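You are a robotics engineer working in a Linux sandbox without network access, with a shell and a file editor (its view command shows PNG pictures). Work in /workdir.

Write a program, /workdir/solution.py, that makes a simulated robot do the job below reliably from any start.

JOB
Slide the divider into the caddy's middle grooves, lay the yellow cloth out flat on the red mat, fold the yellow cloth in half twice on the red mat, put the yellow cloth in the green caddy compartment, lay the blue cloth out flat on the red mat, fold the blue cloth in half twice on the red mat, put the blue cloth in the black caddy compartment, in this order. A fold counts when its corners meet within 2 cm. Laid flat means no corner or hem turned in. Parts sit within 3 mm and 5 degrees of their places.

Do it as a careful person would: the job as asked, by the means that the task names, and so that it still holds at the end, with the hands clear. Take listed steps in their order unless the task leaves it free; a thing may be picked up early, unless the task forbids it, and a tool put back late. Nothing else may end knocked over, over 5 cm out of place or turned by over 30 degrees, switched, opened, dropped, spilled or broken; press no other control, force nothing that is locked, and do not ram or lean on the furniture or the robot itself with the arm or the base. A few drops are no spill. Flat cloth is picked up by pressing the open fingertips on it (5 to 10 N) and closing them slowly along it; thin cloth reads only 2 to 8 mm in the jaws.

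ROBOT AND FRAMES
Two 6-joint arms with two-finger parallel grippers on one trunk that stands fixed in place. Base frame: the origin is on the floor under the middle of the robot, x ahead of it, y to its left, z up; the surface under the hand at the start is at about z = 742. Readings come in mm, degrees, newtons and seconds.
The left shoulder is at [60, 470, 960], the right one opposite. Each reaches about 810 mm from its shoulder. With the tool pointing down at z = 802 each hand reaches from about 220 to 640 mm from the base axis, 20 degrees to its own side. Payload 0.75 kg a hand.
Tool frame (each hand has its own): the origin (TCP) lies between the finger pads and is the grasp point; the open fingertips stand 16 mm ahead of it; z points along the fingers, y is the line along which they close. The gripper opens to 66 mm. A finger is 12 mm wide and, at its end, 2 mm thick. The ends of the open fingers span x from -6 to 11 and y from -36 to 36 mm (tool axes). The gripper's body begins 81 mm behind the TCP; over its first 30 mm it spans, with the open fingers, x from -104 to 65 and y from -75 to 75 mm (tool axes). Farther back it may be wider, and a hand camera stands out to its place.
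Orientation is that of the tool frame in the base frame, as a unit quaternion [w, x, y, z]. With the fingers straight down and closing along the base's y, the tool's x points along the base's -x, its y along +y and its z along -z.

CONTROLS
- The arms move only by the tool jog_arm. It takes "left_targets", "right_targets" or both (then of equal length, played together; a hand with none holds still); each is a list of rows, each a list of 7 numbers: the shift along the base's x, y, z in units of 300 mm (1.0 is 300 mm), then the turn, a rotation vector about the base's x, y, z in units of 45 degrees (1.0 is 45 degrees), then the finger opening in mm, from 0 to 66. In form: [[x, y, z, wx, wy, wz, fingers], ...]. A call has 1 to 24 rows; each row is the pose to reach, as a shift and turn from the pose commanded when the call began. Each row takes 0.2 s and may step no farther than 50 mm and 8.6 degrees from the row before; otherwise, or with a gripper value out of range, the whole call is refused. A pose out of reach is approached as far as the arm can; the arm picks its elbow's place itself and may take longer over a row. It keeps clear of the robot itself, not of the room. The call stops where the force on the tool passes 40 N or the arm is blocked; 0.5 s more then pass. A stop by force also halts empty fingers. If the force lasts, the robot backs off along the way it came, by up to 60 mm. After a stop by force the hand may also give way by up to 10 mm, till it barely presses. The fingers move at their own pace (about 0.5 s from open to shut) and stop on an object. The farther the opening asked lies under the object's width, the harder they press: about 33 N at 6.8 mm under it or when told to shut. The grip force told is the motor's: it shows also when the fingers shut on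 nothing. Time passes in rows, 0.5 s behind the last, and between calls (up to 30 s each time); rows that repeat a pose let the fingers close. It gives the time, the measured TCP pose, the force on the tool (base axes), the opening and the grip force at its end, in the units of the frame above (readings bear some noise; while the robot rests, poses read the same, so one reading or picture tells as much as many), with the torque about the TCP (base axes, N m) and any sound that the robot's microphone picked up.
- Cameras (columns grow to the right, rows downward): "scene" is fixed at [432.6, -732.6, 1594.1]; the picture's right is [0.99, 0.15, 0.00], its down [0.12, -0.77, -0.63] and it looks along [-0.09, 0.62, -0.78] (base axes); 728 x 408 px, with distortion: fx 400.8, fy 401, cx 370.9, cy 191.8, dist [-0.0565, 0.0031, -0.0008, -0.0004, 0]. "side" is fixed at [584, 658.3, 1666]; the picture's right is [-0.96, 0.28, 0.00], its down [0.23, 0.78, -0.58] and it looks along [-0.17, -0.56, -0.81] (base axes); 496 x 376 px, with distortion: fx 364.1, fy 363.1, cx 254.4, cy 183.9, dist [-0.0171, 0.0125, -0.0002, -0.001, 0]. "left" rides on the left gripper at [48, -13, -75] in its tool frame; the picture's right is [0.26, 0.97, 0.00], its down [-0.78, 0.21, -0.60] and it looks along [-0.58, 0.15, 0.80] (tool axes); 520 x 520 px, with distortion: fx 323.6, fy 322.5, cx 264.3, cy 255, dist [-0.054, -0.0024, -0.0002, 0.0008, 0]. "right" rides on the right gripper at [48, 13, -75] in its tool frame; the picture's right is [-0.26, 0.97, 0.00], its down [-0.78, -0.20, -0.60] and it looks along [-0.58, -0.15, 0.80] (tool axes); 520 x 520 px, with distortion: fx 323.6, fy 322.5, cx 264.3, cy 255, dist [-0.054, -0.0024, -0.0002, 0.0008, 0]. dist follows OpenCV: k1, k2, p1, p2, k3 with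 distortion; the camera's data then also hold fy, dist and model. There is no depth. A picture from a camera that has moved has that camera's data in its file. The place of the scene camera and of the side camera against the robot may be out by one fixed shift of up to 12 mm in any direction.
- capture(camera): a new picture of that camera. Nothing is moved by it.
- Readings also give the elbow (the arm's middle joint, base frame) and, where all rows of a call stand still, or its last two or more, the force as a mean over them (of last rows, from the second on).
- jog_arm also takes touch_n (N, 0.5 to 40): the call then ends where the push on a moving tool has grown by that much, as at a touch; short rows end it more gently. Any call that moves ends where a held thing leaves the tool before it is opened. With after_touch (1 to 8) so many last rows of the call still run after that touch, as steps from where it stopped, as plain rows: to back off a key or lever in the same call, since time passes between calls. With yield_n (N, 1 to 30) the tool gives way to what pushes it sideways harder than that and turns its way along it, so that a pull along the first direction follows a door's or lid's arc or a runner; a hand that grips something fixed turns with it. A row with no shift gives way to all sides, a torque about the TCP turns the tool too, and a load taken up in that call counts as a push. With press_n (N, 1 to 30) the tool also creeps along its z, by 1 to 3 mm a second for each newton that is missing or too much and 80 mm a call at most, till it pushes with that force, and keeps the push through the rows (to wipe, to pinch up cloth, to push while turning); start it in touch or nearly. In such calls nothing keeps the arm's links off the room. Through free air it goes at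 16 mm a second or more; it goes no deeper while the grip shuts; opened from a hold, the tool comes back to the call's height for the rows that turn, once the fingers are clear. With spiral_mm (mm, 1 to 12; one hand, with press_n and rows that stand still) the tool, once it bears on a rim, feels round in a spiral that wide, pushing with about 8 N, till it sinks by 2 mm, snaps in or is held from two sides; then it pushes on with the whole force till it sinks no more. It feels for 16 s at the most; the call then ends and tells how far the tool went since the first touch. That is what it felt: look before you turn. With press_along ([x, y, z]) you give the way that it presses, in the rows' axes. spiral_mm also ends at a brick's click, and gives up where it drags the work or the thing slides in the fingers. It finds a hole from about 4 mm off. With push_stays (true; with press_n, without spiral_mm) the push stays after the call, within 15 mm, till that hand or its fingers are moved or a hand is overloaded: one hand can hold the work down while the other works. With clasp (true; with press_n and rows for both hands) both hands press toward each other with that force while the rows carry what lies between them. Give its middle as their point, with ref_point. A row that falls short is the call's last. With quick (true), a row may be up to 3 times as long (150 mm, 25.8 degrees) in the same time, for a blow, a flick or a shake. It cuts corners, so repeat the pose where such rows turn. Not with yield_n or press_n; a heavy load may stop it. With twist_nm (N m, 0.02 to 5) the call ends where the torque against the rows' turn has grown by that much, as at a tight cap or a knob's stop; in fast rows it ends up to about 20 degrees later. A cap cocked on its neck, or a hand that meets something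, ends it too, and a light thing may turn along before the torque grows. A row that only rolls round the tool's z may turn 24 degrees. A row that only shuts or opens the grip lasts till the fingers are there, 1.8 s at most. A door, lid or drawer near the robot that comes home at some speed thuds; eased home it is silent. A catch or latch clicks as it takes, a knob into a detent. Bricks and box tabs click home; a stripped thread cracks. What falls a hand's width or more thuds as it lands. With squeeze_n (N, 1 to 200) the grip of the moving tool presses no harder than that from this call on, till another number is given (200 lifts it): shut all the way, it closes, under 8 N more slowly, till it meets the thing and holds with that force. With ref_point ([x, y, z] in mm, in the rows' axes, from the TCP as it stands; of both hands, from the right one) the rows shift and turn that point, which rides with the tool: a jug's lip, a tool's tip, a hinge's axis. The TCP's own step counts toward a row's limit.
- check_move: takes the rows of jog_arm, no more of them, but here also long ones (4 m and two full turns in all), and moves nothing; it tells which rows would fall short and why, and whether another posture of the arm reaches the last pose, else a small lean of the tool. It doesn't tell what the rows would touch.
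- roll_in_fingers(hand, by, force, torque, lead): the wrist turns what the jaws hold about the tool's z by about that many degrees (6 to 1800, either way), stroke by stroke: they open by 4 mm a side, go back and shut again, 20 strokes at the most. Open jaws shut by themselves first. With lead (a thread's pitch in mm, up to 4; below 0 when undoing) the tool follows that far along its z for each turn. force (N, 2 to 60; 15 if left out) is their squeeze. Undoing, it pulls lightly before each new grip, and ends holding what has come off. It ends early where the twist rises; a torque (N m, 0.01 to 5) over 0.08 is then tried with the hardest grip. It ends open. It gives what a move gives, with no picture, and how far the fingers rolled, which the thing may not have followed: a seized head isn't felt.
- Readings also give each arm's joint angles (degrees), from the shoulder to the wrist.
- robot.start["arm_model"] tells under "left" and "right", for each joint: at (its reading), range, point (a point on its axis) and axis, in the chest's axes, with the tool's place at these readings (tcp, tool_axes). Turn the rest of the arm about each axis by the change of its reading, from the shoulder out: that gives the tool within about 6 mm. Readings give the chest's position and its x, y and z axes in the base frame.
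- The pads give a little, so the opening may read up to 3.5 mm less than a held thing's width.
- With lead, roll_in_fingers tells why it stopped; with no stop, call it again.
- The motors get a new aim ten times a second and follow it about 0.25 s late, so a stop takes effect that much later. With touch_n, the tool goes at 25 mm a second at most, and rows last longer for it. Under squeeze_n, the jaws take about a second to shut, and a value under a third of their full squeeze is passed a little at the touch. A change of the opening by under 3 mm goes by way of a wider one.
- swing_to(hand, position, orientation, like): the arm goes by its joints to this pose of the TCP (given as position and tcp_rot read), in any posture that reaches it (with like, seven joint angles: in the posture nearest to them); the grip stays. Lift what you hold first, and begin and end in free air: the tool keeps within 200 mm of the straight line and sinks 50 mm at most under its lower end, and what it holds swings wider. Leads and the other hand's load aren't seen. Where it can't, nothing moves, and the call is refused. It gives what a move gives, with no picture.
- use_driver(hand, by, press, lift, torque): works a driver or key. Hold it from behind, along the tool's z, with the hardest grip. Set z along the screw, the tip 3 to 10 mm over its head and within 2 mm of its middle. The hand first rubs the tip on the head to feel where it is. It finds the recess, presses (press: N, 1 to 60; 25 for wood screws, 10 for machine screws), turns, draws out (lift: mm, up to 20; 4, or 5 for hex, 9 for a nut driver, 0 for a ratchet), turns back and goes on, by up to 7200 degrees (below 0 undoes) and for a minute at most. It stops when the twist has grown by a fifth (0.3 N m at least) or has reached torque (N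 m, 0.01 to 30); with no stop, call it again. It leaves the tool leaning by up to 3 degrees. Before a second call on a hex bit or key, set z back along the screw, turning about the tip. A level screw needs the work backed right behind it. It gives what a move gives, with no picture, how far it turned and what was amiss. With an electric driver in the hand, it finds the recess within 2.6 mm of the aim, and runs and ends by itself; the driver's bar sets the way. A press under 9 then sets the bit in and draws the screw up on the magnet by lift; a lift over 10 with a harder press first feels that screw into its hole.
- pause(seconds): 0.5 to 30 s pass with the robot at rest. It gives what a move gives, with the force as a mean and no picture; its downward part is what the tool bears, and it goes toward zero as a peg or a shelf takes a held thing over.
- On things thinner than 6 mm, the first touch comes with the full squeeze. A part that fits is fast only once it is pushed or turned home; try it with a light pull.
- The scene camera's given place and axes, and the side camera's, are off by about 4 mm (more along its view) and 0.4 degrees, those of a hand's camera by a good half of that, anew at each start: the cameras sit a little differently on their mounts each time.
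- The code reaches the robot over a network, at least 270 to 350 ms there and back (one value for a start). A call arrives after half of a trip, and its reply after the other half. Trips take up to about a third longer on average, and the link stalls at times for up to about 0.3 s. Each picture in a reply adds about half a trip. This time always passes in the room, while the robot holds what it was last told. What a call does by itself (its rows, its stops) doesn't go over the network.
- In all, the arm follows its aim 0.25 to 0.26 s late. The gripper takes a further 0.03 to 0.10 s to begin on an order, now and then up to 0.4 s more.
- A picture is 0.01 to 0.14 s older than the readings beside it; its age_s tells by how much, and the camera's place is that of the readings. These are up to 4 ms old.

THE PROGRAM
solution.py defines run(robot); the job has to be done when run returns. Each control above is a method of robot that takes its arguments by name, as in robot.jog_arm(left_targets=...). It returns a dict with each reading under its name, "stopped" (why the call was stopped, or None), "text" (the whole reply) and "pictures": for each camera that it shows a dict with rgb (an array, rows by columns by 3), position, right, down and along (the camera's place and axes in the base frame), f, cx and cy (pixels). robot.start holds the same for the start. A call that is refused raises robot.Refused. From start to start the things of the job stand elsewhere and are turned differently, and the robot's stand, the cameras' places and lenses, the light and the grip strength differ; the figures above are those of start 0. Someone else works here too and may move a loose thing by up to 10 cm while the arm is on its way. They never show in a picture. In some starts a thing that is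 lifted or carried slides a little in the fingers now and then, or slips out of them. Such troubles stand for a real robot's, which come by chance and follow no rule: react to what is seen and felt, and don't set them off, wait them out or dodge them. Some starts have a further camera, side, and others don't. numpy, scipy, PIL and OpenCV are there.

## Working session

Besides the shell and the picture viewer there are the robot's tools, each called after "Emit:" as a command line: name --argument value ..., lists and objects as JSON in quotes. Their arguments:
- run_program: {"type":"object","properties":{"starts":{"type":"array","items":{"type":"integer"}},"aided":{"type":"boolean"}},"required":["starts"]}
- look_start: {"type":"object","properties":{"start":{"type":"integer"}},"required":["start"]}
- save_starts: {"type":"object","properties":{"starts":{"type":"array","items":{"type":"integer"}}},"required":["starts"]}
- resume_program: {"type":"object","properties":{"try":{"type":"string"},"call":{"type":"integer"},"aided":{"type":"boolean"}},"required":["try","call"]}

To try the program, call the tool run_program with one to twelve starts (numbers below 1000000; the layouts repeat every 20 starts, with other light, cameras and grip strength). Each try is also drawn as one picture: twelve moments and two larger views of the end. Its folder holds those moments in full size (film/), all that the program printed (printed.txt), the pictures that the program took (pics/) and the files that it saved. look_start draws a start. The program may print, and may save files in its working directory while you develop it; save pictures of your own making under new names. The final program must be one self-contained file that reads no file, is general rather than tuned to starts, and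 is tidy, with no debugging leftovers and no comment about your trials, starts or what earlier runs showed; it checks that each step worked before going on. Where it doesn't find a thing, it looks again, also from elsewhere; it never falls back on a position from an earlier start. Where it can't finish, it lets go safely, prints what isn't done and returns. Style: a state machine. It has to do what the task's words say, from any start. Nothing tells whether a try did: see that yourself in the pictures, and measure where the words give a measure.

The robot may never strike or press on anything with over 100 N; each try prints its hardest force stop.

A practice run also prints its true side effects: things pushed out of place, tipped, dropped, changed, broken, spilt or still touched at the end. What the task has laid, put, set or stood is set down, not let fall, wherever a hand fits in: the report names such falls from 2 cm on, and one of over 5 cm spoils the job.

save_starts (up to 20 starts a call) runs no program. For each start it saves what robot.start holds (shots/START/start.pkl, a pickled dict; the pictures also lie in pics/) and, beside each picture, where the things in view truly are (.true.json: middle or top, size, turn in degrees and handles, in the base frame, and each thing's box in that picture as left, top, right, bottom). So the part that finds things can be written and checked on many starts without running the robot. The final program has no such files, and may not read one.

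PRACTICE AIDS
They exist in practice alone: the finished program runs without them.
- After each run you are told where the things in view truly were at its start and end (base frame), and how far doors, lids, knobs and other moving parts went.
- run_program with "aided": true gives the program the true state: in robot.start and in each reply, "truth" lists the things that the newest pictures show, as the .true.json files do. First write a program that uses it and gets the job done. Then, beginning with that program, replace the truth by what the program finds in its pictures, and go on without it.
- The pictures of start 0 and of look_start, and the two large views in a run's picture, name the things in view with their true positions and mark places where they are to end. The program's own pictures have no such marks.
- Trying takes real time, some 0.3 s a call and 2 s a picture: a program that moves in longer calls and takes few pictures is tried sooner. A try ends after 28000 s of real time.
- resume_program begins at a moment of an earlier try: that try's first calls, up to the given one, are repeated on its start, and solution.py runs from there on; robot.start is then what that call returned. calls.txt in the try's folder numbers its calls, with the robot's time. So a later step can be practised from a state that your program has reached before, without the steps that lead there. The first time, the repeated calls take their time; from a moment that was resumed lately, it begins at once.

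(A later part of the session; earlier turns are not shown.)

```bash
cd /workdir; sed -n 286,312p src/f_cloth_job.py; cat src/e3_divider_job.py; cat src/c_arm.py
```

```text
            self.missed = []
            return "draw_out"
        turn_by = wrap(90 - heading(SIDE[hand] * (corner.tip - anchor)))
        if not (self.take({hand: corner}, {hand: unit(outer_hem(corner))}, PINCH, turn_by, 14)
                if length(outer_hem(corner)) >= 90 else self.take_along_hem(hand, corner, PINCH, turn_by, 14)):
            return "take_neighbour"
        return self.lay_open()

    def lay_open(self):
        span = np.clip(self.held_gap(), CLOTH - 2 * PINCH + 20, CLOTH - 24)
        lay(self.rig, np.array([598, self.lane]), 90, span, 255, -345)
        self.smoothed = 0
        return self.start_again()

    def smooth(self):
        """Lift the cloth by its near hem and draw it flat."""
        corners = self.near_corners()
        hem = corners["left"].tip - corners["right"].tip
        self.smoothed += 1
        if not self.take(corners, dict.fromkeys(HANDS, left_of(unit(hem))), PINCH, wrap(90 - heading(hem)), 10):
            return "inspect"
        if not lay(self.rig, np.array([284, self.lane]), 90, self.held_gap() + 6, 240, 330):
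            return self.start_again()
        let_go(self.rig, HANDS, PINCH + 12)
        self.last, self.slid, self.tended = "smooth", 0, np.zeros(4, int)
        return "inspect"



# ---------------------------------------------------------------- the work on the divider

def see_caddy(rig, mat, near=None, attempt=0):
    """Look over the caddy's side of the table. Gives the caddy, or None, and the pictures."""
    middle = (near.origin if near else mat.world([0, -400])) + 50 * min(attempt, 1) * toward(120 * attempt)
    views = []
    for offset, z, yaw, lean in (((-65, 95), 1080, 0, -18), ((0, -15), 1060, 90, -15)):
        rig.untangle("right")
        rig.move({"right": Pose(at(middle + offset, z), yaw, lean * toward(yaw))})
        views.append(rig.look("right", mat))
    return Caddy.find(views, near), views


class DividerJob(Machine):
    FIRST = "find"
    LIMITS = dict(find=8, grasp=6, carry=8, insert=6, reseat=5, check=6)
    SEAT = Divider.TOP - Divider.HEIGHT
    DEPTH = 17.0
    NUDGES = ((0, 0), (-2.5, 0), (-1, 2.5), (-1, -2.5), (-5, 0), (3, 0))

    def __init__(self, rig, mat):
        self.rig, self.mat, self.arm = rig, mat, rig.arms["right"]
        self.caddy = self.divider = self.green_side = None
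        self.off_middle, self.depth, self.pitch = 0.0, self.DEPTH, 0.0

    def survey(self, rough):
        """Place the divider from two views across it. Gives the views."""
        yaw = 45 + wrap(rough.yaw + 45, 180)
        views = []
        for tilt in (14, 38):
            self.rig.move({"right": self.arm.aiming(at(rough.origin, rough.TOP), yaw, tilt, 260)})
            views.append(self.rig.look("right", self.mat))
        level = Divider.search(views[:1]).fitted(views[:1], share=0.3)
        self.divider = level and level.fitted(views, level=False, share=0.75)
        return views

    def is_in_place(self):
        divider, caddy = self.divider, self.caddy
        return (length(divider.origin - caddy.origin) < 5 and abs(divider.rise) < 5
                and abs(wrap(divider.yaw - caddy.yaw - 90, 180)) < 2.5 and abs(divider.slope) < 2.5)

    def holding(self, gap, height, tilt):
        """The pose that has the divider's lower end so far from its groove's back and above the seat."""
        yaw = 90 + wrap(self.caddy.yaw, 180)
        along = toward(yaw)
        nudge = np.dot(self.NUDGES[max(self.visits["insert"] - 1, 0)], [along, left_of(along)])
        corner = at(self.caddy.origin + nudge - along * (Caddy.HALF[1] - Caddy.WALL - gap), self.SEAT + height)
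        lever = at(along * (Divider.HALF[0] + self.off_middle), Divider.HEIGHT - self.depth)
        return Pose(corner + turn(tilt * at(-left_of(along), 0)) @ lever, yaw, (self.pitch + tilt) * along, 0)

    def shut(self):
        """Gives whether the fingers, told to shut, hold the divider."""
        self.rig.jog({"right": [self.rig.read("right").but(grip=0)] * 3}, squeeze_n=40)
        return self.rig.holds("right") and 2 < self.rig.opening("right") < 9

    def still_held(self):
        return self.rig.holds("right") and self.rig.opening("right") > 2 or self.shut()

    def look_at_grip(self):
        """Note how far the divider has slid in the fingers. Gives the view."""
        view = self.rig.look("right")
        depth = Divider.in_fingers(view, self.rig.pose("right"))
        if depth is not None and depth < self.depth - 4:
            self.depth = depth
        return view

    def lift(self, height):
        """Go straight up, making up for the arm's lag as it turns from sinking to rising."""
        now = self.rig.pose("right")
        lag = 7 * toward(self.arm.radial(now.position))
        return self.rig.move({"right": [now.but(by=at(lag, 12)), now.but(by=at(lag, height + 8))]}, step=16)

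    def open_and_rise(self):
        now = self.rig.pose("right")
        self.rig.move({"right": [now.but(grip=36)] * 2})
        self.lift(70)

    def settle(self, pose, step):
        """Go to a pose, and again until the arm's lag across the divider is made up. Gives whether it went well."""
        for _ in range(4):
            if self.rig.move({"right": pose}, step=step) or not self.still_held():
                return False
            if abs((self.rig.pose("right").tip - pose.tip) @ pose.matrix[:, 1]) < 1.4:
                break
        return True

    def press_down(self):
        self.rig.jog({"right": [self.rig.read("right")] * 10}, press_n=7, press_along=[0, 0, -1])

    def is_down(self):
        self.look_at_grip()
        return self.rig.pose("right").position[2] + self.depth < Divider.TOP + 8

    # -- states

    def find(self):
        self.rig.move({"right": self.rig.pose("right").but(grip=OPEN)})
        caddy, views = see_caddy(self.rig, self.mat, self.caddy, self.visits["find"] - 1)
        rough = Divider.search(views + [self.rig.look("scene")])
        if caddy is None:
            return "find"
        self.caddy, self.green_side = caddy, max((1, -1), key=lambda side: caddy.greenness(views, side))
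        self.survey(rough)
        if self.divider is None or self.divider.rise < -15:
            return "find"
        return "done" if self.is_in_place() else "grasp"

    def grasp(self):
        rig, divider = self.rig, self.divider
        yaw = 45 + wrap(divider.yaw - 45, 180)
        slope = divider.slope * (toward(yaw) @ divider.axes[0]) * (abs(divider.slope) > 2)
        top = divider.TOP + divider.rise * (abs(divider.rise) > 2.5)
        pose = Pose(at(divider.origin, top), yaw, slope * toward(yaw), 36)
        pose = pose.but(by=self.DEPTH * pose.matrix[:, 2])
        if rig.move({"right": pose.but(by=95 * UP, grip=OPEN)}):
            return "find"
        again = divider.fitted([rig.look("right")])
        if again is None or length(again.origin - divider.origin) > 7:
            return "find"
        if any(rig.move({"right": pose.but(by=height * UP)}, step=25) for height in (42, 14, 5, 0)) or not self.shut():
            self.open_and_rise()
            return "find"
        now = rig.pose("right")
        self.off_middle = (now.position - pose.position)[:2] @ toward(yaw)
        self.depth = self.DEPTH + pose.position[2] - now.position[2]
        self.pitch = (now.lean - pose.lean) @ toward(yaw)
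        return "carry"

    def carry(self):
        """Take the divider over the caddy, and look there where the caddy now stands."""
        rig = self.rig
        self.lift(62)
        if not self.still_held():
            return "find"
        rig.move({"right": self.holding(-80, 72, 0)}, step=30)
        if not self.still_held():
            return "find"
        view, now = self.look_at_grip(), rig.pose("right")
        view.blank_out(now.position + np.array([(x, y, z) for x in (-100, 50) for y in (-5, 5)
                                                for z in (-self.DEPTH, 55 - self.depth)]) @ now.matrix.T)
        again = self.caddy.fitted([view])
        if again is None or length(again.origin - self.caddy.origin) > 5:
            self.caddy = see_caddy(rig, self.mat, self.caddy)[0] or self.caddy
        rig.move({"right": [self.holding(12, 84, 3), self.holding(9, 66, 7)]}, step=30)
        return "insert" if self.still_held() else "find"

    def insert(self):
        """Set one end into its groove, level the divider into the other, and press it home."""
        rig = self.rig
        self.look_at_grip()
        for gap, height in ((6, 56), (4.5, 48)):
            rig.move({"right": self.holding(gap, height, 7)}, step=12)
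        if (self.settle(self.holding(4.5, 42, 7), 12) and not rig.move({"right": self.holding(4, 27, 7)}, step=6)
                and not rig.move({"right": self.holding(-1.5, 27, 4.5)}, step=4) and self.settle(self.holding(-2.5, 26, 4.5), 4)
                and not rig.move({"right": [self.holding(-2.5, 23, 2), self.holding(-1, 8, 0)]}, step=4)):
            self.press_down()
        if not self.still_held():
            return "find"
        if not self.is_down():
            return "reseat"
        self.open_and_rise()
        return "check"

    def reseat(self):
        """Stand the divider on the mat, which levels it, and take a full grip of it again."""
        rig = self.rig
        self.lift(50)
        now = rig.pose("right")
        pose = Pose(at(self.mat.world([-70, -90]), MAT_Z + Divider.HEIGHT - self.DEPTH), now.yaw, grip=0)
        rig.move({"right": [pose.but(by=(now.position - pose.position) * UP), pose.but(by=45 * UP)]}, step=30)
        rig.move({"right": pose.but(by=(self.DEPTH - self.depth) * UP)}, step=10)
        if not self.still_held():
            return "find"
        self.press_down()
        before = rig.pose("right")
        pose = pose.but(position=at(before.position, pose.position[2]), grip=12)
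        rig.move({"right": [before.but(grip=12), pose]}, step=6)
        rig.move({"right": pose})
        if not self.shut():
            return "find"
        now = rig.pose("right")
        self.off_middle += (now.position - before.position)[:2] @ toward(now.yaw)
        self.depth, self.pitch = MAT_Z + Divider.HEIGHT - now.position[2], now.lean @ toward(now.yaw)
        return "carry"

    def check(self):
        views = self.survey(Divider([*self.caddy.origin, self.caddy.yaw + 90, 0, 0]))
        self.caddy = self.caddy.fitted(views) or self.caddy
        return "done" if self.divider and self.is_in_place() else "find"


# ---------------------------------------------------------------- arms

FINGER_PARTS = np.array([[(x, y, z) for z, xs, ys in part for x in xs for y in ys] for part in (
    ((17, (-8, 9), (-1.5, 4)), (-50, (-18, 24), (-1, 30))), ((-32, (-15, 21), (8, 60)), (-62, (-20, 26), (0, 60))))])


class Pose:
    """A hand's place, its heading about the vertical, the lean of its fingers and their opening."""

    def __init__(self, position, yaw, lean=(0.0, 0.0), grip=None):
        self.position = np.array(position, float)
        self.yaw = float(yaw)
        self.lean = np.array(lean, float)
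        self.grip = grip

    @classmethod
    def of(cls, position, matrix, near_yaw):
        fingers = matrix[:, 2]
        lean = unit(fingers[:2]) * math.degrees(math.acos(np.clip(-fingers[2], -1, 1)))
        upright = turn([-lean[1], lean[0], 0]) @ matrix
        return cls(position, near_yaw + wrap(heading(-upright[:2, 0]) - near_yaw), lean)

    @property
    def matrix(self):
        return tool(self.yaw, length(self.lean), heading(self.lean))

    @property
    def tip(self):
        return self.position + self.matrix @ FINGERTIP

    def but(self, position=None, yaw=None, lean=None, grip=None, by=(0, 0, 0)):
        return Pose((self.position if position is None else position) + np.asarray(by, float),
                    self.yaw if yaw is None else yaw, self.lean if lean is None else lean,
                    self.grip if grip is None else grip)

    def with_tip_at(self, tip):
        return self.but(by=np.asarray(tip, float) - self.tip)

    def blend(self, other, share):
        return Pose(self.position + share * (other.position - self.position),
                    self.yaw + share * (other.yaw - self.yaw), self.lean + share * (other.lean - self.lean),
                    self.grip + share * (other.grip - self.grip))


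class Arm:
    """One arm's geometry, and a model of how far its readings lie from the truth.

    The model holds six joint offsets, a shift of the base and the hand camera's seat. It is learnt
    from the edges of the mat in the hand camera's pictures.
    """

    SPAN = 588.0
    PRIOR = np.r_[1.0, 0.5, 0.6, 2.5, 1.6, 2.2, 10.0, 10.0, 2.0, 2.6, 1.5, 2.6, 0.2, 0.2, 0.1]
    BALLS = np.array([[0, 50, -98, 33], [0, -50, -98, 33], [-80, 0, -85, 33], [-40, 0, -110, 25], [45, 0, -88, 27],
                      [0, 0, -105, 40], [0, 0, -150, 42], [0, 25, -50, 25], [0, -25, -50, 25], [0, 0, -5, 30]])
    SLACK = np.diag([0.4, 0.4, 0.4, 0.05, 0.05, 0.05]) ** 2

    def __init__(self, hand, start):
        model = start["arm_model"][hand]
        points = np.array(model["point"], float)
        self.hand = hand
        self.shoulder = points[1] + start["chest position"]
        self.upper = length(points[3] - points[1])
        self.fore = length(points[5] - points[3])
        self.wrist_to_tcp = length(np.array(model["tcp"]) - points[5])
        self.grip = OPEN
        self.information = np.diag(self.PRIOR ** -2.0)
        self.evidence = np.zeros(len(self.PRIOR))
        self.errors = np.zeros(len(self.PRIOR))

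    def radial(self, position):
        return heading(np.asarray(position)[:2] - self.shoulder[:2])

    def within_turn(self, position, yaw):
        """The heading nearest to this one that the wrist reaches there without going round."""
        radial = self.radial(position)
        return float(np.clip(yaw, radial - 165, radial + 165))

    def elbow_for(self, wrists):
        """Where the elbow stands, upward, for wrists at these places."""
        way = wrists - self.shoulder
        flat = np.linalg.norm(way[..., :2], axis=-1, keepdims=True)
        span = np.clip(np.linalg.norm(way, axis=-1, keepdims=True), 50, self.upper + self.fore - 1)
        rise = (np.arctan2(way[..., 2:], flat)
                + np.arccos((self.upper ** 2 + span ** 2 - self.fore ** 2) / (2 * self.upper * span)))
        return self.shoulder + self.upper * (np.cos(rise) * way * [1, 1, 0] / flat + np.sin(rise) * UP)

    def bulk(self, pose):
        """Middles and radii of balls that fill the gripper and the forearm."""
        matrix = pose.matrix
        wrist = pose.position - self.wrist_to_tcp * matrix[:, 2]
        forearm = np.linspace(wrist, self.elbow_for(wrist), 7)
        return np.vstack([pose.position + self.BALLS[:, :3] @ matrix.T, forearm]), np.r_[self.BALLS[:, 3], [48] * 7]

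    def joint_axes(self, pose):
        fingers = pose.matrix[:, 2]
        wrist = pose.position - self.wrist_to_tcp * fingers
        elbow = self.elbow_for(wrist)
        across = unit(np.cross(UP, wrist - self.shoulder))
        forearm = unit(wrist - elbow)
        return [(UP, self.shoulder), (across, self.shoulder), (across, elbow),
                (forearm, wrist), (unit(np.cross(forearm, fingers)), wrist), (fingers, wrist)]

    def least_lean(self, read, way, most):
        """How much farther a pose has to lean that way for the arm to reach it, or None."""
        extra = np.arange(0, most, 1.0)
        leans = np.radians(read.lean + extra[:, None] * way)
        sizes = np.linalg.norm(leans, axis=1, keepdims=True) + 1e-9
        fingers = np.c_[leans / sizes * np.sin(sizes), -np.cos(sizes)]
        wrists = read.tip - (self.wrist_to_tcp + FINGERTIP[2]) * fingers
        elbows = self.elbow_for(wrists)
        forearms = (wrists - elbows) / self.fore
        across = np.cross(UP, unit(read.tip - self.shoulder))
        fits = ((np.linalg.norm(wrists - self.shoulder, axis=1) < self.SPAN)
                & (elbows[:, 2] > self.shoulder[2] + 0.22 * self.upper)
                & (np.cross(forearms, fingers) @ across > 0.17) & ((forearms * fingers).sum(axis=1) > -0.5))
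        return float(extra[fits.argmax()]) if fits.any() else None

    def within_reach(self, read):
        out = toward(self.radial(read.tip))
        extra = self.least_lean(read, out, 95)
        return read.but(lean=read.lean + extra * out).with_tip_at(read.tip) if extra else read

    def leaning(self, tip, yaw, level=False, least=0.0, grip=None):
        """The most upright pose with the fingertips there, or None; if level, both are at one height."""
        out = toward(self.radial(tip))
        way = toward(yaw) * np.sign(toward(yaw) @ out + 1e-9) if level else out
        pose = Pose(tip, yaw, least * way, grip).with_tip_at(tip)
        extra = self.least_lean(self.read_of(pose), way, 38 - least if level else 95)
        return None if extra is None else pose.but(lean=(least + extra + min(extra, 2)) * way).with_tip_at(tip)

    def aiming(self, target, yaw, tilt, distance):
        """A pose whose camera has a point clear of the fingers, on a line of sight so far off the vertical."""
        pose = Pose(target, yaw, (tilt - 13) * toward(yaw), OPEN)
        sight = at(math.sin(math.radians(tilt)) * toward(yaw), -math.cos(math.radians(tilt)))
        return pose.but(by=-distance * sight - pose.matrix @ [48, 0, -75])

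    def error_terms(self, pose, camera=None):
        """How each of the model's numbers shifts and turns the tool, or else its camera, about the TCP."""
        terms = np.zeros((6, len(self.PRIOR)))
        for k, (axis, point) in enumerate(self.joint_axes(pose)):
            terms[:, k] = np.r_[np.radians(np.cross(axis, pose.position - point)), axis]
        terms[:3, 6:9] = np.eye(3)
        if camera is not None:
            terms[:3, 9:12] = pose.matrix
            for k, axis in enumerate(pose.matrix.T):
                terms[:, 12 + k] = np.r_[np.radians(np.cross(axis, pose.position - camera)), axis]
        return terms

    def _moved(self, pose, sign):
        error = sign * self.error_terms(pose) @ self.errors
        return Pose.of(pose.position + error[:3], turn(error[3:]) @ pose.matrix, pose.yaw).but(grip=pose.grip)

    def true_of(self, read):
        return self._moved(read, 1)

    def read_of(self, true):
        return self._moved(true, -1)

    def learn(self, view, read, mat):
        fit = fit_to_mat(view, mat, read.position, 20.0, 6.0)
        if fit is None:
            return False
        terms = self.error_terms(read, view.position)
        noise = 0.2 * fit[1] + self.SLACK
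        surprise = fit[0] - terms @ self.errors
        spread = noise + terms @ np.linalg.solve(self.information, terms.T)
        if surprise @ np.linalg.solve(spread, surprise) > 60:
            return False
        self.information += terms.T @ np.linalg.solve(noise, terms)
        self.evidence += terms.T @ np.linalg.solve(noise, fit[0])
        self.errors = np.linalg.solve(self.information, self.evidence)
        return True

    def place_camera(self, view, read):
        error = self.error_terms(read, view.position) @ self.errors
        view.correct(error[:3], turn(error[3:]), read.position)


class Rig:
    """The robot: moves given as true poses, and pictures with true camera poses."""

    def __init__(self, robot):
        self.robot = robot
        self.reading = robot.start
        self.arms = {hand: Arm(hand, robot.start) for hand in HANDS}
        self.fixed = {name: None for name in ("scene", "side") if name in robot.start["pictures"]}
        self.casts = {}

    def read(self, hand):
        w, x, y, z = self.reading[hand + "_tcp_rot"]
        position = np.array(self.reading[hand + "_position"], float)
        pose = Pose.of(position, Rotation.from_quat([x, y, z, w]).as_matrix(), self.arms[hand].radial(position))
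        return pose.but(grip=self.arms[hand].grip)

    def pose(self, hand):
        return self.arms[hand].true_of(self.read(hand))

    def opening(self, hand):
        return float(self.reading[hand + "_opening"])

    def clearance(self, poses):
        """The gap between the two grippers and forearms; a hand with no pose given stays as it is."""
        (left, left_radii), (right, right_radii) = (self.arms[hand].bulk(poses.get(hand) or self.pose(hand))
                                                    for hand in HANDS)
        return float((np.linalg.norm(left[:, None] - right, axis=2) - left_radii[:, None] - right_radii).min())

    def way_aside(self, hand):
        """The way that takes a hand up and out to its own side."""
        now = self.pose(hand)
        return [now.but(by=UP * max(0, 900 - now.position[2])), Pose([350, SIDE[hand] * 400, 1050], -SIDE[hand] * 45)]

    def park(self, hand):
        return self.move({hand: self.way_aside(hand)})

    def untangle(self, hand):
        """Swing an arm whose wrist has flipped over back to its usual posture."""
        joints = self.reading[hand + "_joint angles"]
        if abs(joints[4]) < 100 and joints[5] > -5:
            return
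        self.move({hand: self.pose(hand).but(by=80 * UP)})
        x, y, z, w = Rotation.from_matrix(tool(-SIDE[hand] * 45)).as_quat()
        self.reading = self.robot.swing_to(hand=hand, position=[380.0, SIDE[hand] * 300, 1020.0],
                                           orientation=[w, x, y, z], like=[28, 0, 0, 100, 0, 80, -17])

    def picture(self, camera):
        view = View(self.robot.capture(camera=camera)["pictures"][camera], self.casts.get(camera))
        self.casts[camera] = view.cast
        return view

    def look(self, camera, learn_from=None):
        view = self.picture(camera)
        if camera in HANDS:
            if learn_from is not None:
                self.arms[camera].learn(view, self.read(camera), learn_from)
            self.arms[camera].place_camera(view, self.read(camera))
            pose = self.pose(camera)
            for part in FINGER_PARTS + [0, self.opening(camera) / 2, 0]:
                for side in (1, -1):
                    view.blank_out(pose.position + part * [1, side, 1] @ pose.matrix.T)
        elif self.fixed[camera] is not None:
            view.correct(self.fixed[camera][:3], turn(self.fixed[camera][3:]), view.position)
        return view

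    def calibrate(self, mat):
        """Learn from the mat's edges where the hands and all the cameras truly are."""
        for x, y, z, yaw, lean in ((-150, 170, 900, -35, 0), (-40, 200, 880, -70, 24), (170, 210, 900, -135, 0),
                                   (50, 220, 960, -105, 0), (-110, 200, 1064, -62, 0)):
            self.move({hand: self.arms[hand].leaning(at(mat.world([x, y * side]), z), yaw * side, least=lean, grip=OPEN)
                       for hand, side in SIDE.items()})
            for hand in HANDS:
                self.look(hand, mat)
        for camera in self.fixed:
            view = self.picture(camera)
            fit = fit_to_mat(view, mat, view.position, 12.0, 0.5)
            self.fixed[camera] = fit and fit[0]

    def jog(self, rows, **options):
        """Play rows of poses as they are to be read, as shifts from the present readings."""
        targets = {}
        for hand, poses in rows.items():
            now = self.read(hand)
            targets[hand + "_targets"] = [
                [*map(float, (pose.position - now.position) / 300),
                 *map(float, turn_vector(pose.matrix @ now.matrix.T) / 45), float(np.clip(pose.grip, 0, OPEN))]
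                for pose in poses]
        try:
            self.reading = self.robot.jog_arm(**targets, **options)
        except self.robot.Refused as refusal:
            return str(refusal)
        for hand, poses in rows.items():
            self.arms[hand].grip = poses[-1].grip
        return self.reading["stopped"]

    def pause(self, seconds):
        self.reading = self.robot.pause(seconds=seconds)

    def rows_along(self, ways, step):
        """Rows that take the hands together through their true poses, leaning where the reach asks for it."""
        rows = [{hand: self.read(hand) for hand in ways}]
        for k in range(max(map(len, ways.values()))):
            goals = {}
            for hand, way in ways.items():
                goal = self.arms[hand].read_of(way[min(k, len(way) - 1)])
                radial = self.arms[hand].radial(goal.position)
                goals[hand] = goal.but(yaw=radial + wrap(goal.yaw - radial),
                                       grip=rows[-1][hand].grip if goal.grip is None else goal.grip)
            for row in steps_between(rows[-1], goals, step, 7.0):
                row = {hand: self.arms[hand].within_reach(pose) for hand, pose in row.items()}
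                rows += steps_between(rows[-1], row, 48.0, 8.0)
        return rows[1:]

    def move(self, ways, step=44.0, rest=0, **options):
        """Take the hands through their true poses. Gives why they stopped short, or None."""
        rows = self.rows_along({hand: way if isinstance(way, list) else [way] for hand, way in ways.items()}, step)
        gap = min(self.clearance({hand: self.arms[hand].true_of(pose) for hand, pose in row.items()}) for row in rows)
        idle = [hand for hand in HANDS if hand not in ways and self.arms[hand].grip > 0]
        if idle and gap < min(40, self.clearance({}) - 3):
            self.park(idle[0])
        elif gap < min(-12, self.clearance({}) - 3):
            return "the other arm is in the way"
        rows += rows[-1:] * rest
        for _ in range(len(rows) // 20 + 4):
            now = {hand: self.read(hand) for hand in ways}
            now = {hand: pose.but(yaw=rows[0][hand].yaw + wrap(pose.yaw - rows[0][hand].yaw))
                   for hand, pose in now.items()}
            rows = steps_between(now, rows[0], 49.0, 8.2) + rows[1:]
            stopped = self.jog({hand: [row[hand] for row in rows[:24]] for hand in ways}, **options)
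            cut = re.search(r"in row (\d+).*left the tool|out of reach.*?row (\d+)", self.reading["text"])
            if stopped and "left the tool" not in stopped:
                return stopped
            if cut and stopped and any(rows[0][hand].grip == rows[-1][hand].grip == 0 and not self.holds(hand)
                                       for hand in ways):
                return stopped
            rows = rows[int(cut.group(1) or cut.group(2)) if cut else 24:]
            if not rows:
                return None
        return "out of reach"

    def holds(self, hand):
        return self.arms[hand].grip == 0 and self.opening(hand) > 0.6 and self.squeeze(hand) > 1.0

    def squeeze(self, hand):
        return float(self.reading[hand + "_gripper_force"])


def steps_between(starts, goals, step, twist):
    """Even steps of the hands from one set of poses to another."""
    count = 1
    for hand, start in starts.items():
        goal = goals[hand]
        turned = math.hypot(goal.yaw - start.yaw, length(goal.lean - start.lean))
        turned *= 1 + max(length(start.lean), length(goal.lean)) / 300
        count = max(count, math.ceil(length(goal.position - start.position) / step), math.ceil(turned / twist))
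    return [{hand: start.blend(goals[hand], k / count) for hand, start in starts.items()} for k in range(1, count + 1)]
```

```bash
cd /workdir; cat src/d1_cloth_sight.py; cat dev/t15.py dev/show.py dev/hook.py; cd dev; rm -f pics/o.png; python t15.py 030 "[222,224,225,226,227]" 6 300
```

```text
# ---------------------------------------------------------------- the cloth as seen from above

class Chart:
    """Where a cloth lies, from several views, on a grid of millimetres in the mat's frame."""

    LOW = np.array([-270, -222])
    HIGH = np.array([330, 520])

    def __init__(self, mat, colour, views, z=MAT_Z + 1.5):
        self.mat = mat
        local = np.stack(np.meshgrid(*map(np.arange, self.LOW, self.HIGH), indexing="ij"), axis=-1)
        points = np.concatenate([mat.world(local), np.full((*local.shape[:2], 1), z)], axis=-1)
        on_mat = (np.abs(local) < MAT_HALF - 2).all(axis=-1)
        cloth_votes, bare_votes = np.zeros((2, *on_mat.shape))
        for view in views:
            seen = view.colours_at(points)
            cloth = self.cloth_in(seen, colour)
            other = seen.is_blue() if colour == "yellow" else seen.is_yellow()
            bare = ~cloth & (seen.is_mat() | other | (seen.is_table() & ~on_mat))
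            weight = view.sharpness_at(points)
            cloth_votes += weight * cloth
            bare_votes += weight * bare
        self.bare = bare_votes * 1.5 > cloth_votes
        self.mask = ndimage.binary_fill_holes(largest_part(morph(cloth_votes > bare_votes * 1.5, cv2.MORPH_OPEN, 2)))
        self.area = int(self.mask.sum())
        self.middle = mat.world(np.argwhere(self.mask).mean(axis=0) + self.LOW) if self.area else None

    @staticmethod
    def cloth_in(seen, colour):
        if colour == "yellow":
            core = morph(seen.is_yellow(), cv2.MORPH_OPEN, 2)
            return morph(core, cv2.MORPH_DILATE, 4) & (seen.blue < -0.55) & (seen.bright > 25)
        core = morph(morph(seen.is_blue(), cv2.MORPH_OPEN, 2), cv2.MORPH_CLOSE, 11) & ~seen.is_mat()
        rim = morph(core, cv2.MORPH_DILATE, 4) & morph(seen.is_mat(), cv2.MORPH_DILATE, 6)
        return core | (rim & (seen.red < 0.28) & (seen.bright > 50))

    def cells(self, xy):
        return np.moveaxis(self.mat.local(xy) - self.LOW, -1, 0)

    def covers(self, xy):
        return ndimage.map_coordinates(self.mask, self.cells(np.atleast_2d(xy)), order=0)

    def is_bare(self, xy):
        return ndimage.map_coordinates(self.bare, self.cells(np.atleast_2d(xy)), order=0)

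    def has_left(self, earlier):
        """Whether the cloth has gone from where an earlier chart showed it."""
        return (morph(earlier.mask, cv2.MORPH_ERODE, 15) & self.bare).sum() > 1200

    def outline(self):
        """Points a millimetre apart, anticlockwise, and whether bare ground is seen next to each."""
        contour = max(cv2.findContours(self.mask.astype(np.uint8), cv2.RETR_EXTERNAL, cv2.CHAIN_APPROX_NONE)[0], key=len)
        points = self.mat.world(contour[:, 0, ::-1] + self.LOW)
        if cv2.contourArea(points.astype(np.float32), oriented=True) < 0:
            points = points[::-1]
        points = ndimage.gaussian_filter1d(points, 1.5, axis=0, mode="wrap")
        points = np.vstack([points, points[:1]])
        run = np.r_[0, np.cumsum(np.linalg.norm(np.diff(points, axis=0), axis=1))]
        points = np.column_stack([np.interp(np.arange(run[-1]), run, points[:, k]) for k in (0, 1)])
        along = np.roll(points, -3, axis=0) - np.roll(points, 3, axis=0)
        outward = along[:, ::-1] * [1, -1] / np.linalg.norm(along, axis=1, keepdims=True)
        return points + 0.5 * outward, self.is_bare(points + 6 * outward)

    def corners(self, reach=38):
        """The outline's corners, judged by so many millimetres of it on either side."""
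        points, free = self.outline()
        arm = round(0.57 * reach)
        ahead, behind = np.roll(points, -arm, axis=0) - points, points - np.roll(points, arm, axis=0)
        bend = wrap(np.degrees(np.arctan2(ahead[:, 1], ahead[:, 0]) - np.arctan2(behind[:, 1], behind[:, 0])))
        peaks = np.nonzero((bend > 35) & (bend == ndimage.maximum_filter1d(bend, 2 * arm + 1, mode="wrap")))[0]
        return [Corner(np.roll(points, -k, axis=0), np.roll(free, -k), reach) for k in peaks]


def fit_line(points):
    middle = points.mean(axis=0)
    way = np.linalg.svd(points - middle, full_matrices=False)[2][0]
    way = way * np.sign(way @ (points[-1] - points[0]))
    return middle, way, float(np.std((points - middle) @ left_of(way)))


def meeting(point, way, other_point, other_way):
    return point + way * ((other_point - point) @ left_of(other_way)) / (way @ left_of(other_way) + 1e-9)


class Corner:
    """A point of the outline with the two edges that leave it; the cloth lies to the left of the first."""

    def __init__(self, points, free, reach):
        self.reach = reach
        sides = points, np.roll(points[::-1], 1, axis=0)
        lines = [fit_line(side[3 + reach // 16:reach]) for side in sides]
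        self.edges = [line[1] for line in lines]
        self.angle = (heading(self.edges[1]) - heading(self.edges[0])) % 360
        crossing = meeting(*lines[0][:2], *lines[1][:2])
        self.bluntness = length(crossing - points[0]) + lines[0][2] + lines[1][2]
        self.tip = crossing if length(crossing - points[0]) < 7 else points[0]
        self.inward = toward(heading(self.edges[0]) + self.angle / 2)
        self.free = float(np.r_[free[:reach], free[-reach:]].mean())
        self.runs = [self.straight_run(side) for side in sides]

    @staticmethod
    def straight_run(side):
        """The farthest point to which the outline keeps near a straight line."""
        end = 30
        for k in range(35, min(len(side) // 2, 420), 5):
            if np.abs((side[:k] - side[0]) @ left_of(unit(side[k] - side[0]))).max() > 4 + 0.025 * k:
                break
            end = k
        return side[end]

    @property
    def doubt(self):
        """Near zero for a true corner of the cloth that lies flat."""
        return abs(self.angle - 90) / 20 + self.bluntness / 4 + 4 * (1 - self.free)


class Quad:
    """The four-sided figure nearest to a cloth's outline; side k runs anticlockwise from corner k."""

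    def __init__(self, chart):
        points, free = chart.outline()
        box = cv2.boxPoints(cv2.minAreaRect(points.astype(np.float32))).astype(float)
        if cv2.contourArea(box.astype(np.float32), oriented=True) < 0:
            box = box[::-1]
        lines = [self.side_near(points, start, end) for start, end in zip(box, np.roll(box, -1, axis=0))]
        corners = np.array([meeting(*lines[k - 1], *lines[k]) for k in range(4)])
        self.corners = np.roll(corners, -int(np.argmin(corners[:, 0] + np.roll(corners[:, 0], -1))), axis=0)
        self.edges = np.roll(self.corners, -1, axis=0) - self.corners
        self.sides = np.linalg.norm(self.edges, axis=1)
        self.middles = self.corners + self.edges / 2
        self.missing = np.linalg.norm(points - self.corners[:, None], axis=2).min(axis=1)
        depths = [(points - corner) @ left_of(unit(edge)) for corner, edge in zip(self.corners, self.edges)]
        self.ragged = float(np.abs(np.min(depths, axis=0)).max())
        between = np.linalg.norm(points - self.corners[:, None], axis=2).min(axis=0) > 35
        self.wavy = float(np.abs(np.min(depths, axis=0))[between].max(initial=0))
        self.free = float(free.mean())

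    @staticmethod
    def side_near(points, start, end):
        way = unit(end - start)
        share, depth = (points - start) @ way / length(end - start), (points - start) @ left_of(way)
        near = (np.abs(share - 0.5) < 0.42) & (depth < min(0.4 * depth.max(), 0.4 * length(end - start)))
        return fit_line(points[near])[:2] if near.sum() > 10 else (start, way)


class Folded:
    """A folded cloth's four tips, numbered like a Quad's corners, and the middles of its edges."""

    def __init__(self, chart):
        points, free = chart.outline()
        (x, y), self.size, angle = cv2.minAreaRect(points.astype(np.float32))
        ways = [toward(wrap(angle, 90) + 135 + 90 * k) for k in range(4)]
        places = [int(np.argmax(points @ way)) for way in ways]
        self.tips = points[places]
        self.sides = np.linalg.norm(np.roll(self.tips, -1, axis=0) - self.tips, axis=1)
        self.middles, self.inwards, self.bulges = [], [], []
        for start, end in zip(places, np.roll(places, -1)):
            edge = np.roll(points, -start, axis=0)[:(end - start) % len(points) + 1]
            along = unit(edge[-1] - edge[0])
            self.middles.append(edge[np.argmin(np.abs((edge - (edge[0] + edge[-1]) / 2) @ along))])
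            self.inwards.append(left_of(along))
            self.bulges.append(float(np.abs((edge - edge[0]) @ left_of(along)).max()))
        self.free = float(free.mean())
import sys; sys.path.insert(0,'/workdir/dev')
from lib import *
# close-ups of the packet's free corner, with a 20 mm scale
ims=[]
for k in eval(sys.argv[2]):
    run='/workdir/runs/%s_start%d'%(sys.argv[1],k); C=caps(run)
    tags=sorted({r['tag'].split()[0] for c,p,r in C if 'check_twice' in r['tag'] and 'closeup' in r['tag']})
    for t in tags:
        col='yellow' if t[0]=='y' else 'blue'
        top=[(c,p,r) for c,p,r in C if r['tag'].startswith(t+' ') and 'closeup' not in r['tag']]
        ch=Chart(mat_of(run),col,[any_view(*e) for e in top]); tip=Folded(ch).tips[1]
        for c,p,r in C:
            if r['tag'].startswith(t+' ') and c=='right':
                v=view_of(p); g=np.stack(np.meshgrid(np.arange(60,-25,-0.2),np.arange(60,-25,-0.2),indexing='ij'),-1)+tip
                px=v.project(np.c_[g.reshape(-1,2),np.full(g.size//2,747)]).astype(np.float32).reshape(*g.shape[:2],2)
                im=cv2.remap(p['rgb'][:,:,::-1].copy(),px,None,cv2.INTER_CUBIC); im=(255*(im/255.)**0.7).astype(np.uint8)
                cv2.line(im,(10,410),(110,410),(255,255,255),2); cv2.putText(im,'%d %s'%(k,t),(5,20),0,0.6,(0,255,0),2); ims.append(im)
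grid(ims,int(sys.argv[3]),'/workdir/pics/o.png',int(sys.argv[4]))
import sys; sys.path.insert(0,'/workdir/dev')
from lib import *
def pics(run, pats, cams=None, half=330, centre=(450,20,880)):
    out=[]
    for k,p,r in caps(run):
        if any(re.search(t, r['tag']) for t in pats) and (cams is None or k in cams):
            im=p['rgb'][:,:,::-1].copy()
            if k in('scene','side'):
                u,v=proj(p,[centre])[0]; h=int(half*p['f']/np.linalg.norm(np.array(centre)-p['position']))
                im=cv2.getRectSubPix(im,(2*h,2*h),(float(u),float(v))); im=cv2.resize(im,(520,520),interpolation=cv2.INTER_CUBIC)
            cv2.putText(im,'%s %s %s'%(run.split('start')[-1],k[:2],r['tag']),(5,28),0,0.95,(0,255,0),2)
            out.append(im)
    return out
import re
if __name__=='__main__':
    ims=[]
    for k in eval(sys.argv[2]):
        ims+=pics('/workdir/runs/%s_start%d'%(sys.argv[1],k),sys.argv[3].split(','),sys.argv[6].split(',') if len(sys.argv)>6 else None)
    grid(ims,int(sys.argv[4]),'/workdir/pics/o.png',int(sys.argv[5]))


# ---- development hooks
import pickle, time, traceback, os, json, glob, sys
np.set_printoptions(suppress=True, precision=1, linewidth=170)
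STATE = ['start']
def stack_tag():
    names = []; f = sys._getframe(1)
    while f:
        names.append(f.f_code.co_name); f = f.f_back
    skip = {'stack_tag', 'call', 'jog', 'move', 'look', 'picture', '_logged_look', '_logged_jog', '_logged_move', 'wrapped', 'work', 'run', 'experiment', '<module>', '<listcomp>', '<dictcomp>', 'snap', 'see_mat', 'take_along_hem', 'lay_by_near_hem', 'slide_by_side', '_run'}
    names = names[:names.index('work')] if 'work' in names else names[:6]
    names = [n for n in names if n not in skip][::-1]
    return STATE[0] + ' ' + '.'.join(names[1:])
class Logged:
    def __init__(s, robot):
        s._r = robot; s.start = robot.start; s.Refused = robot.Refused; s.log = []; s.n = 0; s.t0 = time.time(); s.last = robot.start; s.tag = ''
    def __getattr__(s, name):
        f = getattr(s._r, name)
        def call(**kw):
            t = time.time()
            rep = f(**kw); s.n += 1; tag = stack_tag() + s.tag
            if name == 'capture':
                s.log.append(('cap', kw['camera'], dict(rep, reading=s.last, tag=tag, n=s.n)))
            else:
                if 'clock' in rep: s.last = rep
                s.log.append((name, kw, dict(rep, tag=tag, n=s.n, real=time.time() - t)))
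            return rep
        return call
def say(*more):
    with open('trace.txt', 'a') as f: print(*more, file=f)
_jog = Rig.jog
def _logged_jog(rig, rows, **k):
    before = rig.reading['clock']; out = _jog(rig, rows, **k); r = rig.reading
    say('#%d %s t=%.1f n%d' % (rig.robot.n, stack_tag(), r['clock'], len(list(rows.values())[0])), (r['stopped'] or '')[:80], 'REACH' if 'out of reach' in r['text'] else '',
        *['| %s tip%s aim%s yaw%.0f lean%s F%s o%.1f g%.0f' % (h[0], rig.pose(h).tip, rig.arms[h].true_of(rows[h][-1]).tip, rig.pose(h).yaw, rig.pose(h).lean.round(), np.array(r[h + '_contact_force']).round(), r[h + '_opening'], r[h + '_gripper_force']) for h in rows])
    return out
Rig.jog = _logged_jog
_move0 = Rig.move
def _logged_move(rig, *a, **k):
    out = _move0(rig, *a, **k)
    if out: say('   MOVE', stack_tag(), out[:200])
    return out
Rig.move = _logged_move
_look = Rig.look
def _logged_look(self, camera, *a, **k):
    v = _look(self, camera, *a, **k)
    p = self.robot.log[-1][2]['pictures'][camera]
    p['raw'] = {k: p[k] for k in ('position', 'right', 'down', 'along')}
    p['position'] = v.position; p['right'], p['down'], p['along'] = v.axes; p['cast'] = v.cast
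    return v
Rig.look = _logged_look
def snap(rig, cams, tag):
    rig.robot.tag = ' ' + tag
    for c in cams: rig.look(c)
    rig.robot.tag = ''
def start_number(robot):
    return int(os.getcwd().split('start')[-1].split('_')[0])
def checkpoint(rig, name, **extra):
    pickle.dump(dict(arms={h: a.__dict__ for h, a in rig.arms.items()}, fixed=rig.fixed, casts=rig.casts, n=rig.robot.n, **extra), open('cp_%s.pkl' % name, 'wb'))
def wrap_states(cls):
    for name in [n for n in cls.LIMITS if hasattr(cls, n)]:
        def make(name, f):
            def wrapped(self):
                STATE[0] = '%s:%s%d' % (getattr(self, 'colour', 'd')[0], name, self.visits[name])
                if self.rig.reading['clock'] > globals().get('CLOCK', 1e9) + (120 if re.search('hem|twice|check|stow|packet', name) else 80 if re.search('fold|comb|turn_out', name) or getattr(self, 'last', '') == 'corner' else 0):
                    say('== CLOCK'); self.visits[name] = 999; return name
                out = f(self); more = ''
                if name in ('inspect', 'check_once', 'check_twice', 'check_stowed') and self.chart is not None and self.chart.area > 3000:
                    q = Quad(self.chart)
                    more = '%dk %s m%.0f r%.0f' % (self.chart.area // 1000, q.sides.round().astype(int), q.missing.max(), q.ragged) + ('@%d' % q.missing.argmax() if self.chart.area > 83000 else '')
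                    if name != 'inspect':
                        fo = Folded(self.chart); more = '%.1fk %s b%s' % (self.chart.area / 1000, fo.sides.round().astype(int), np.round(fo.bulges).astype(int))
                    say('   corners', q.corners.round().tolist(), 'free %.2f' % q.free)
                say('==', STATE[0], '->', out, 't=%.0f real=%.0f' % (self.rig.reading['clock'], time.time() - self.rig.robot.t0), more, self.__dict__.pop('note', ''))
                return out
            return wrapped
        setattr(cls, name, make(name, getattr(cls, name)))
for _c in Machine.__subclasses__(): wrap_states(_c)
_cal = Rig.calibrate
def _logged_cal(rig, mat):
    _cal(rig, mat); say('calibrated', mat.origin, rig.arms['left'].errors, rig.arms['right'].errors, rig.fixed); checkpoint(rig, 'start', mat=mat.__dict__)
Rig.calibrate = _logged_cal
_run = globals().get('run')
def run(robot):
    robot = Logged(robot)
    try:
        (globals().get('experiment') or _run)(robot)
    except Exception:
        traceback.print_exc(file=open('trace.txt', 'a')); print(traceback.format_exc()[-600:])
    finally:
        for e in robot.log:
            if e[2].get('pictures'):
                e[2]['pictures'] = {c: dict(p, rgb=None, jpg=cv2.imencode('.jpg', np.ascontiguousarray(np.asarray(p['rgb'])[:, :, ::-1]), [cv2.IMWRITE_JPEG_QUALITY, 97, cv2.IMWRITE_JPEG_SAMPLING_FACTOR, cv2.IMWRITE_JPEG_SAMPLING_FACTOR_444])[1]) for c, p in e[2]['pictures'].items()}
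        pickle.dump(robot.log, open('log.pkl', 'wb'))
```

View /workdir/pics/o.png

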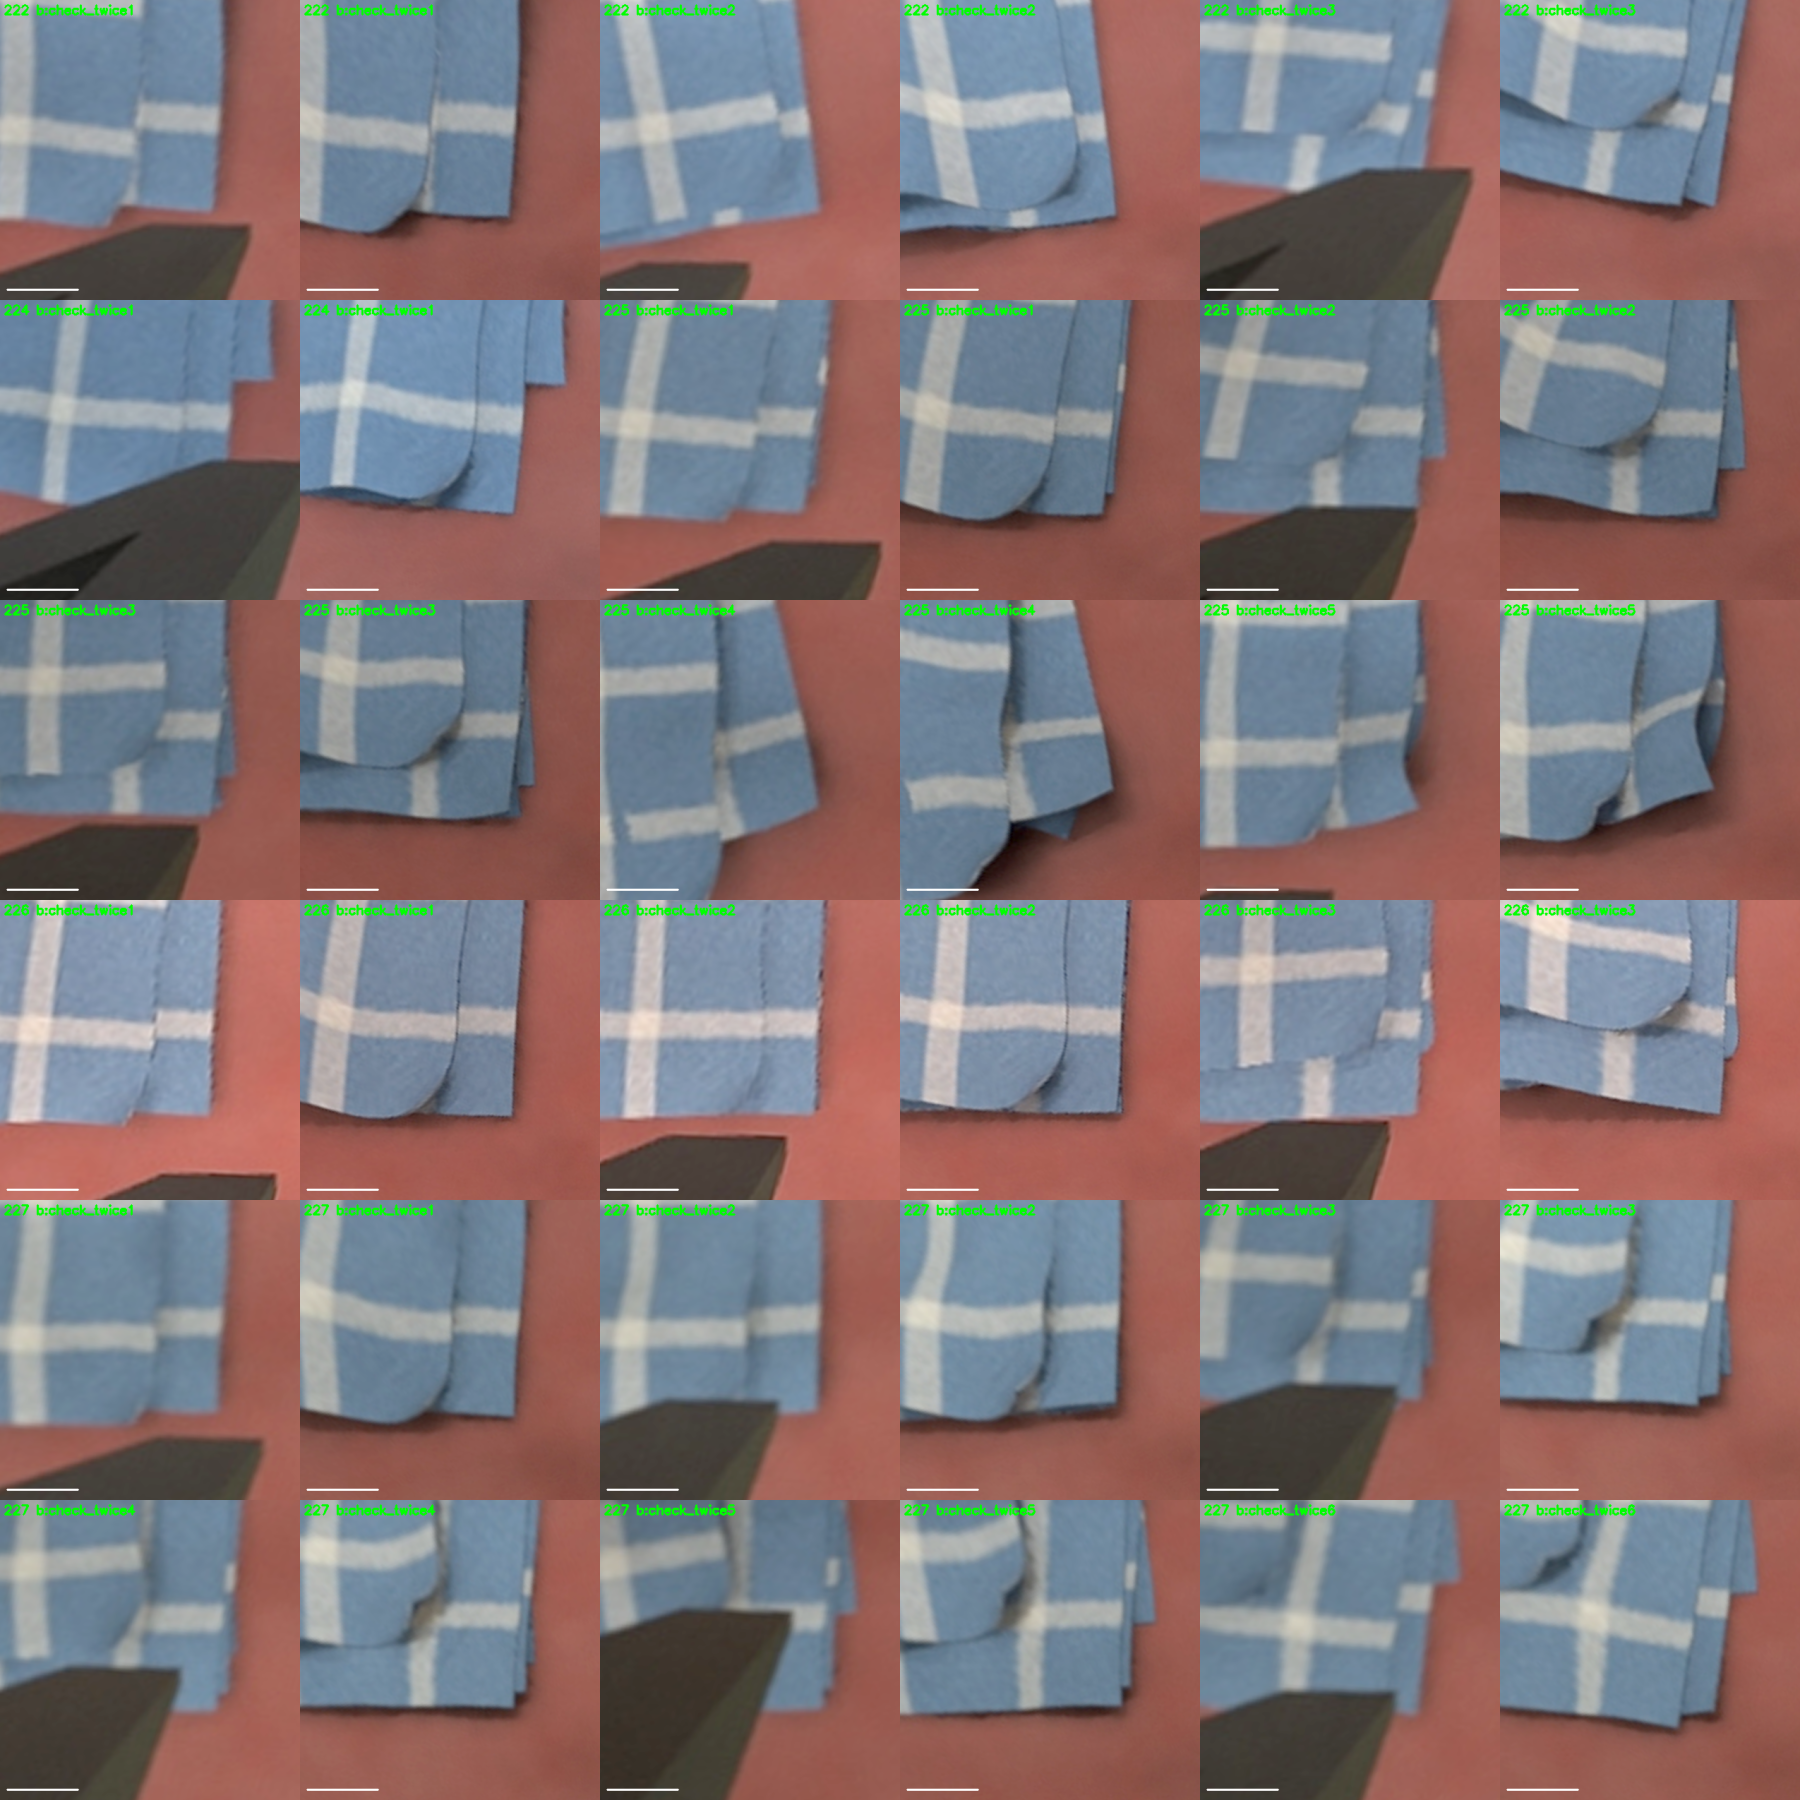

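```bash
cd /workdir/dev; rm -f ../pics/o.png; python show.py 030 "[222,224,225,226,227,228,229,230,231,232,233]" "check_twice1.*closeup" 4 450; cp ../pics/o.png ../pics/o1.png; ls ../runs | grep 029; python show.py 029 "list(range(210,222))" "check_twice1.*closeup" 4 450
```

```text
029_start182
029_start205
029_start210
029_start211
029_start212
029_start213
029_start214
029_start215
029_start216
029_start219
029_start220
029_start221Traceback (most recent call last):
  File "/workdir/dev/show.py", line 18, in <module>
    ims+=pics('/workdir/runs/%s_start%d'%(sys.argv[1],k),sys.argv[3].split(','),sys.argv[6].split(',') if len(sys.argv)>6 else None)
         ~~~~^^^^^^^^^^^^^^^^^^^^^^^^^^^^^^^^^^^^^^^^^^^^^^^^^^^^^^^^^^^^^^^^^^^^^^^^^^^^^^^^^^^^^^^^^^^^^^^^^^^^^^^^^^^^^^^^^^^^^^^
  File "/workdir/dev/show.py", line 5, in pics
    for k,p,r in caps(run):
                 ~~~~^^^^^
  File "/workdir/dev/tools.py", line 44, in caps
    return [(kw, rep['pictures'][kw], rep) for n, kw, rep in load(run) if n == 'cap']
                                                             ~~~~^^^^^
  File "/workdir/dev/tools.py", line 4, in load
    log = pickle.load(open(run + '/log.pkl', 'rb'))
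                      ~~~~^^^^^^^^^^^^^^^^^^^^^^^^
FileNotFoundError: [Errno 2] No such file or directory: '/workdir/runs/029_start217/log.pkl'
```

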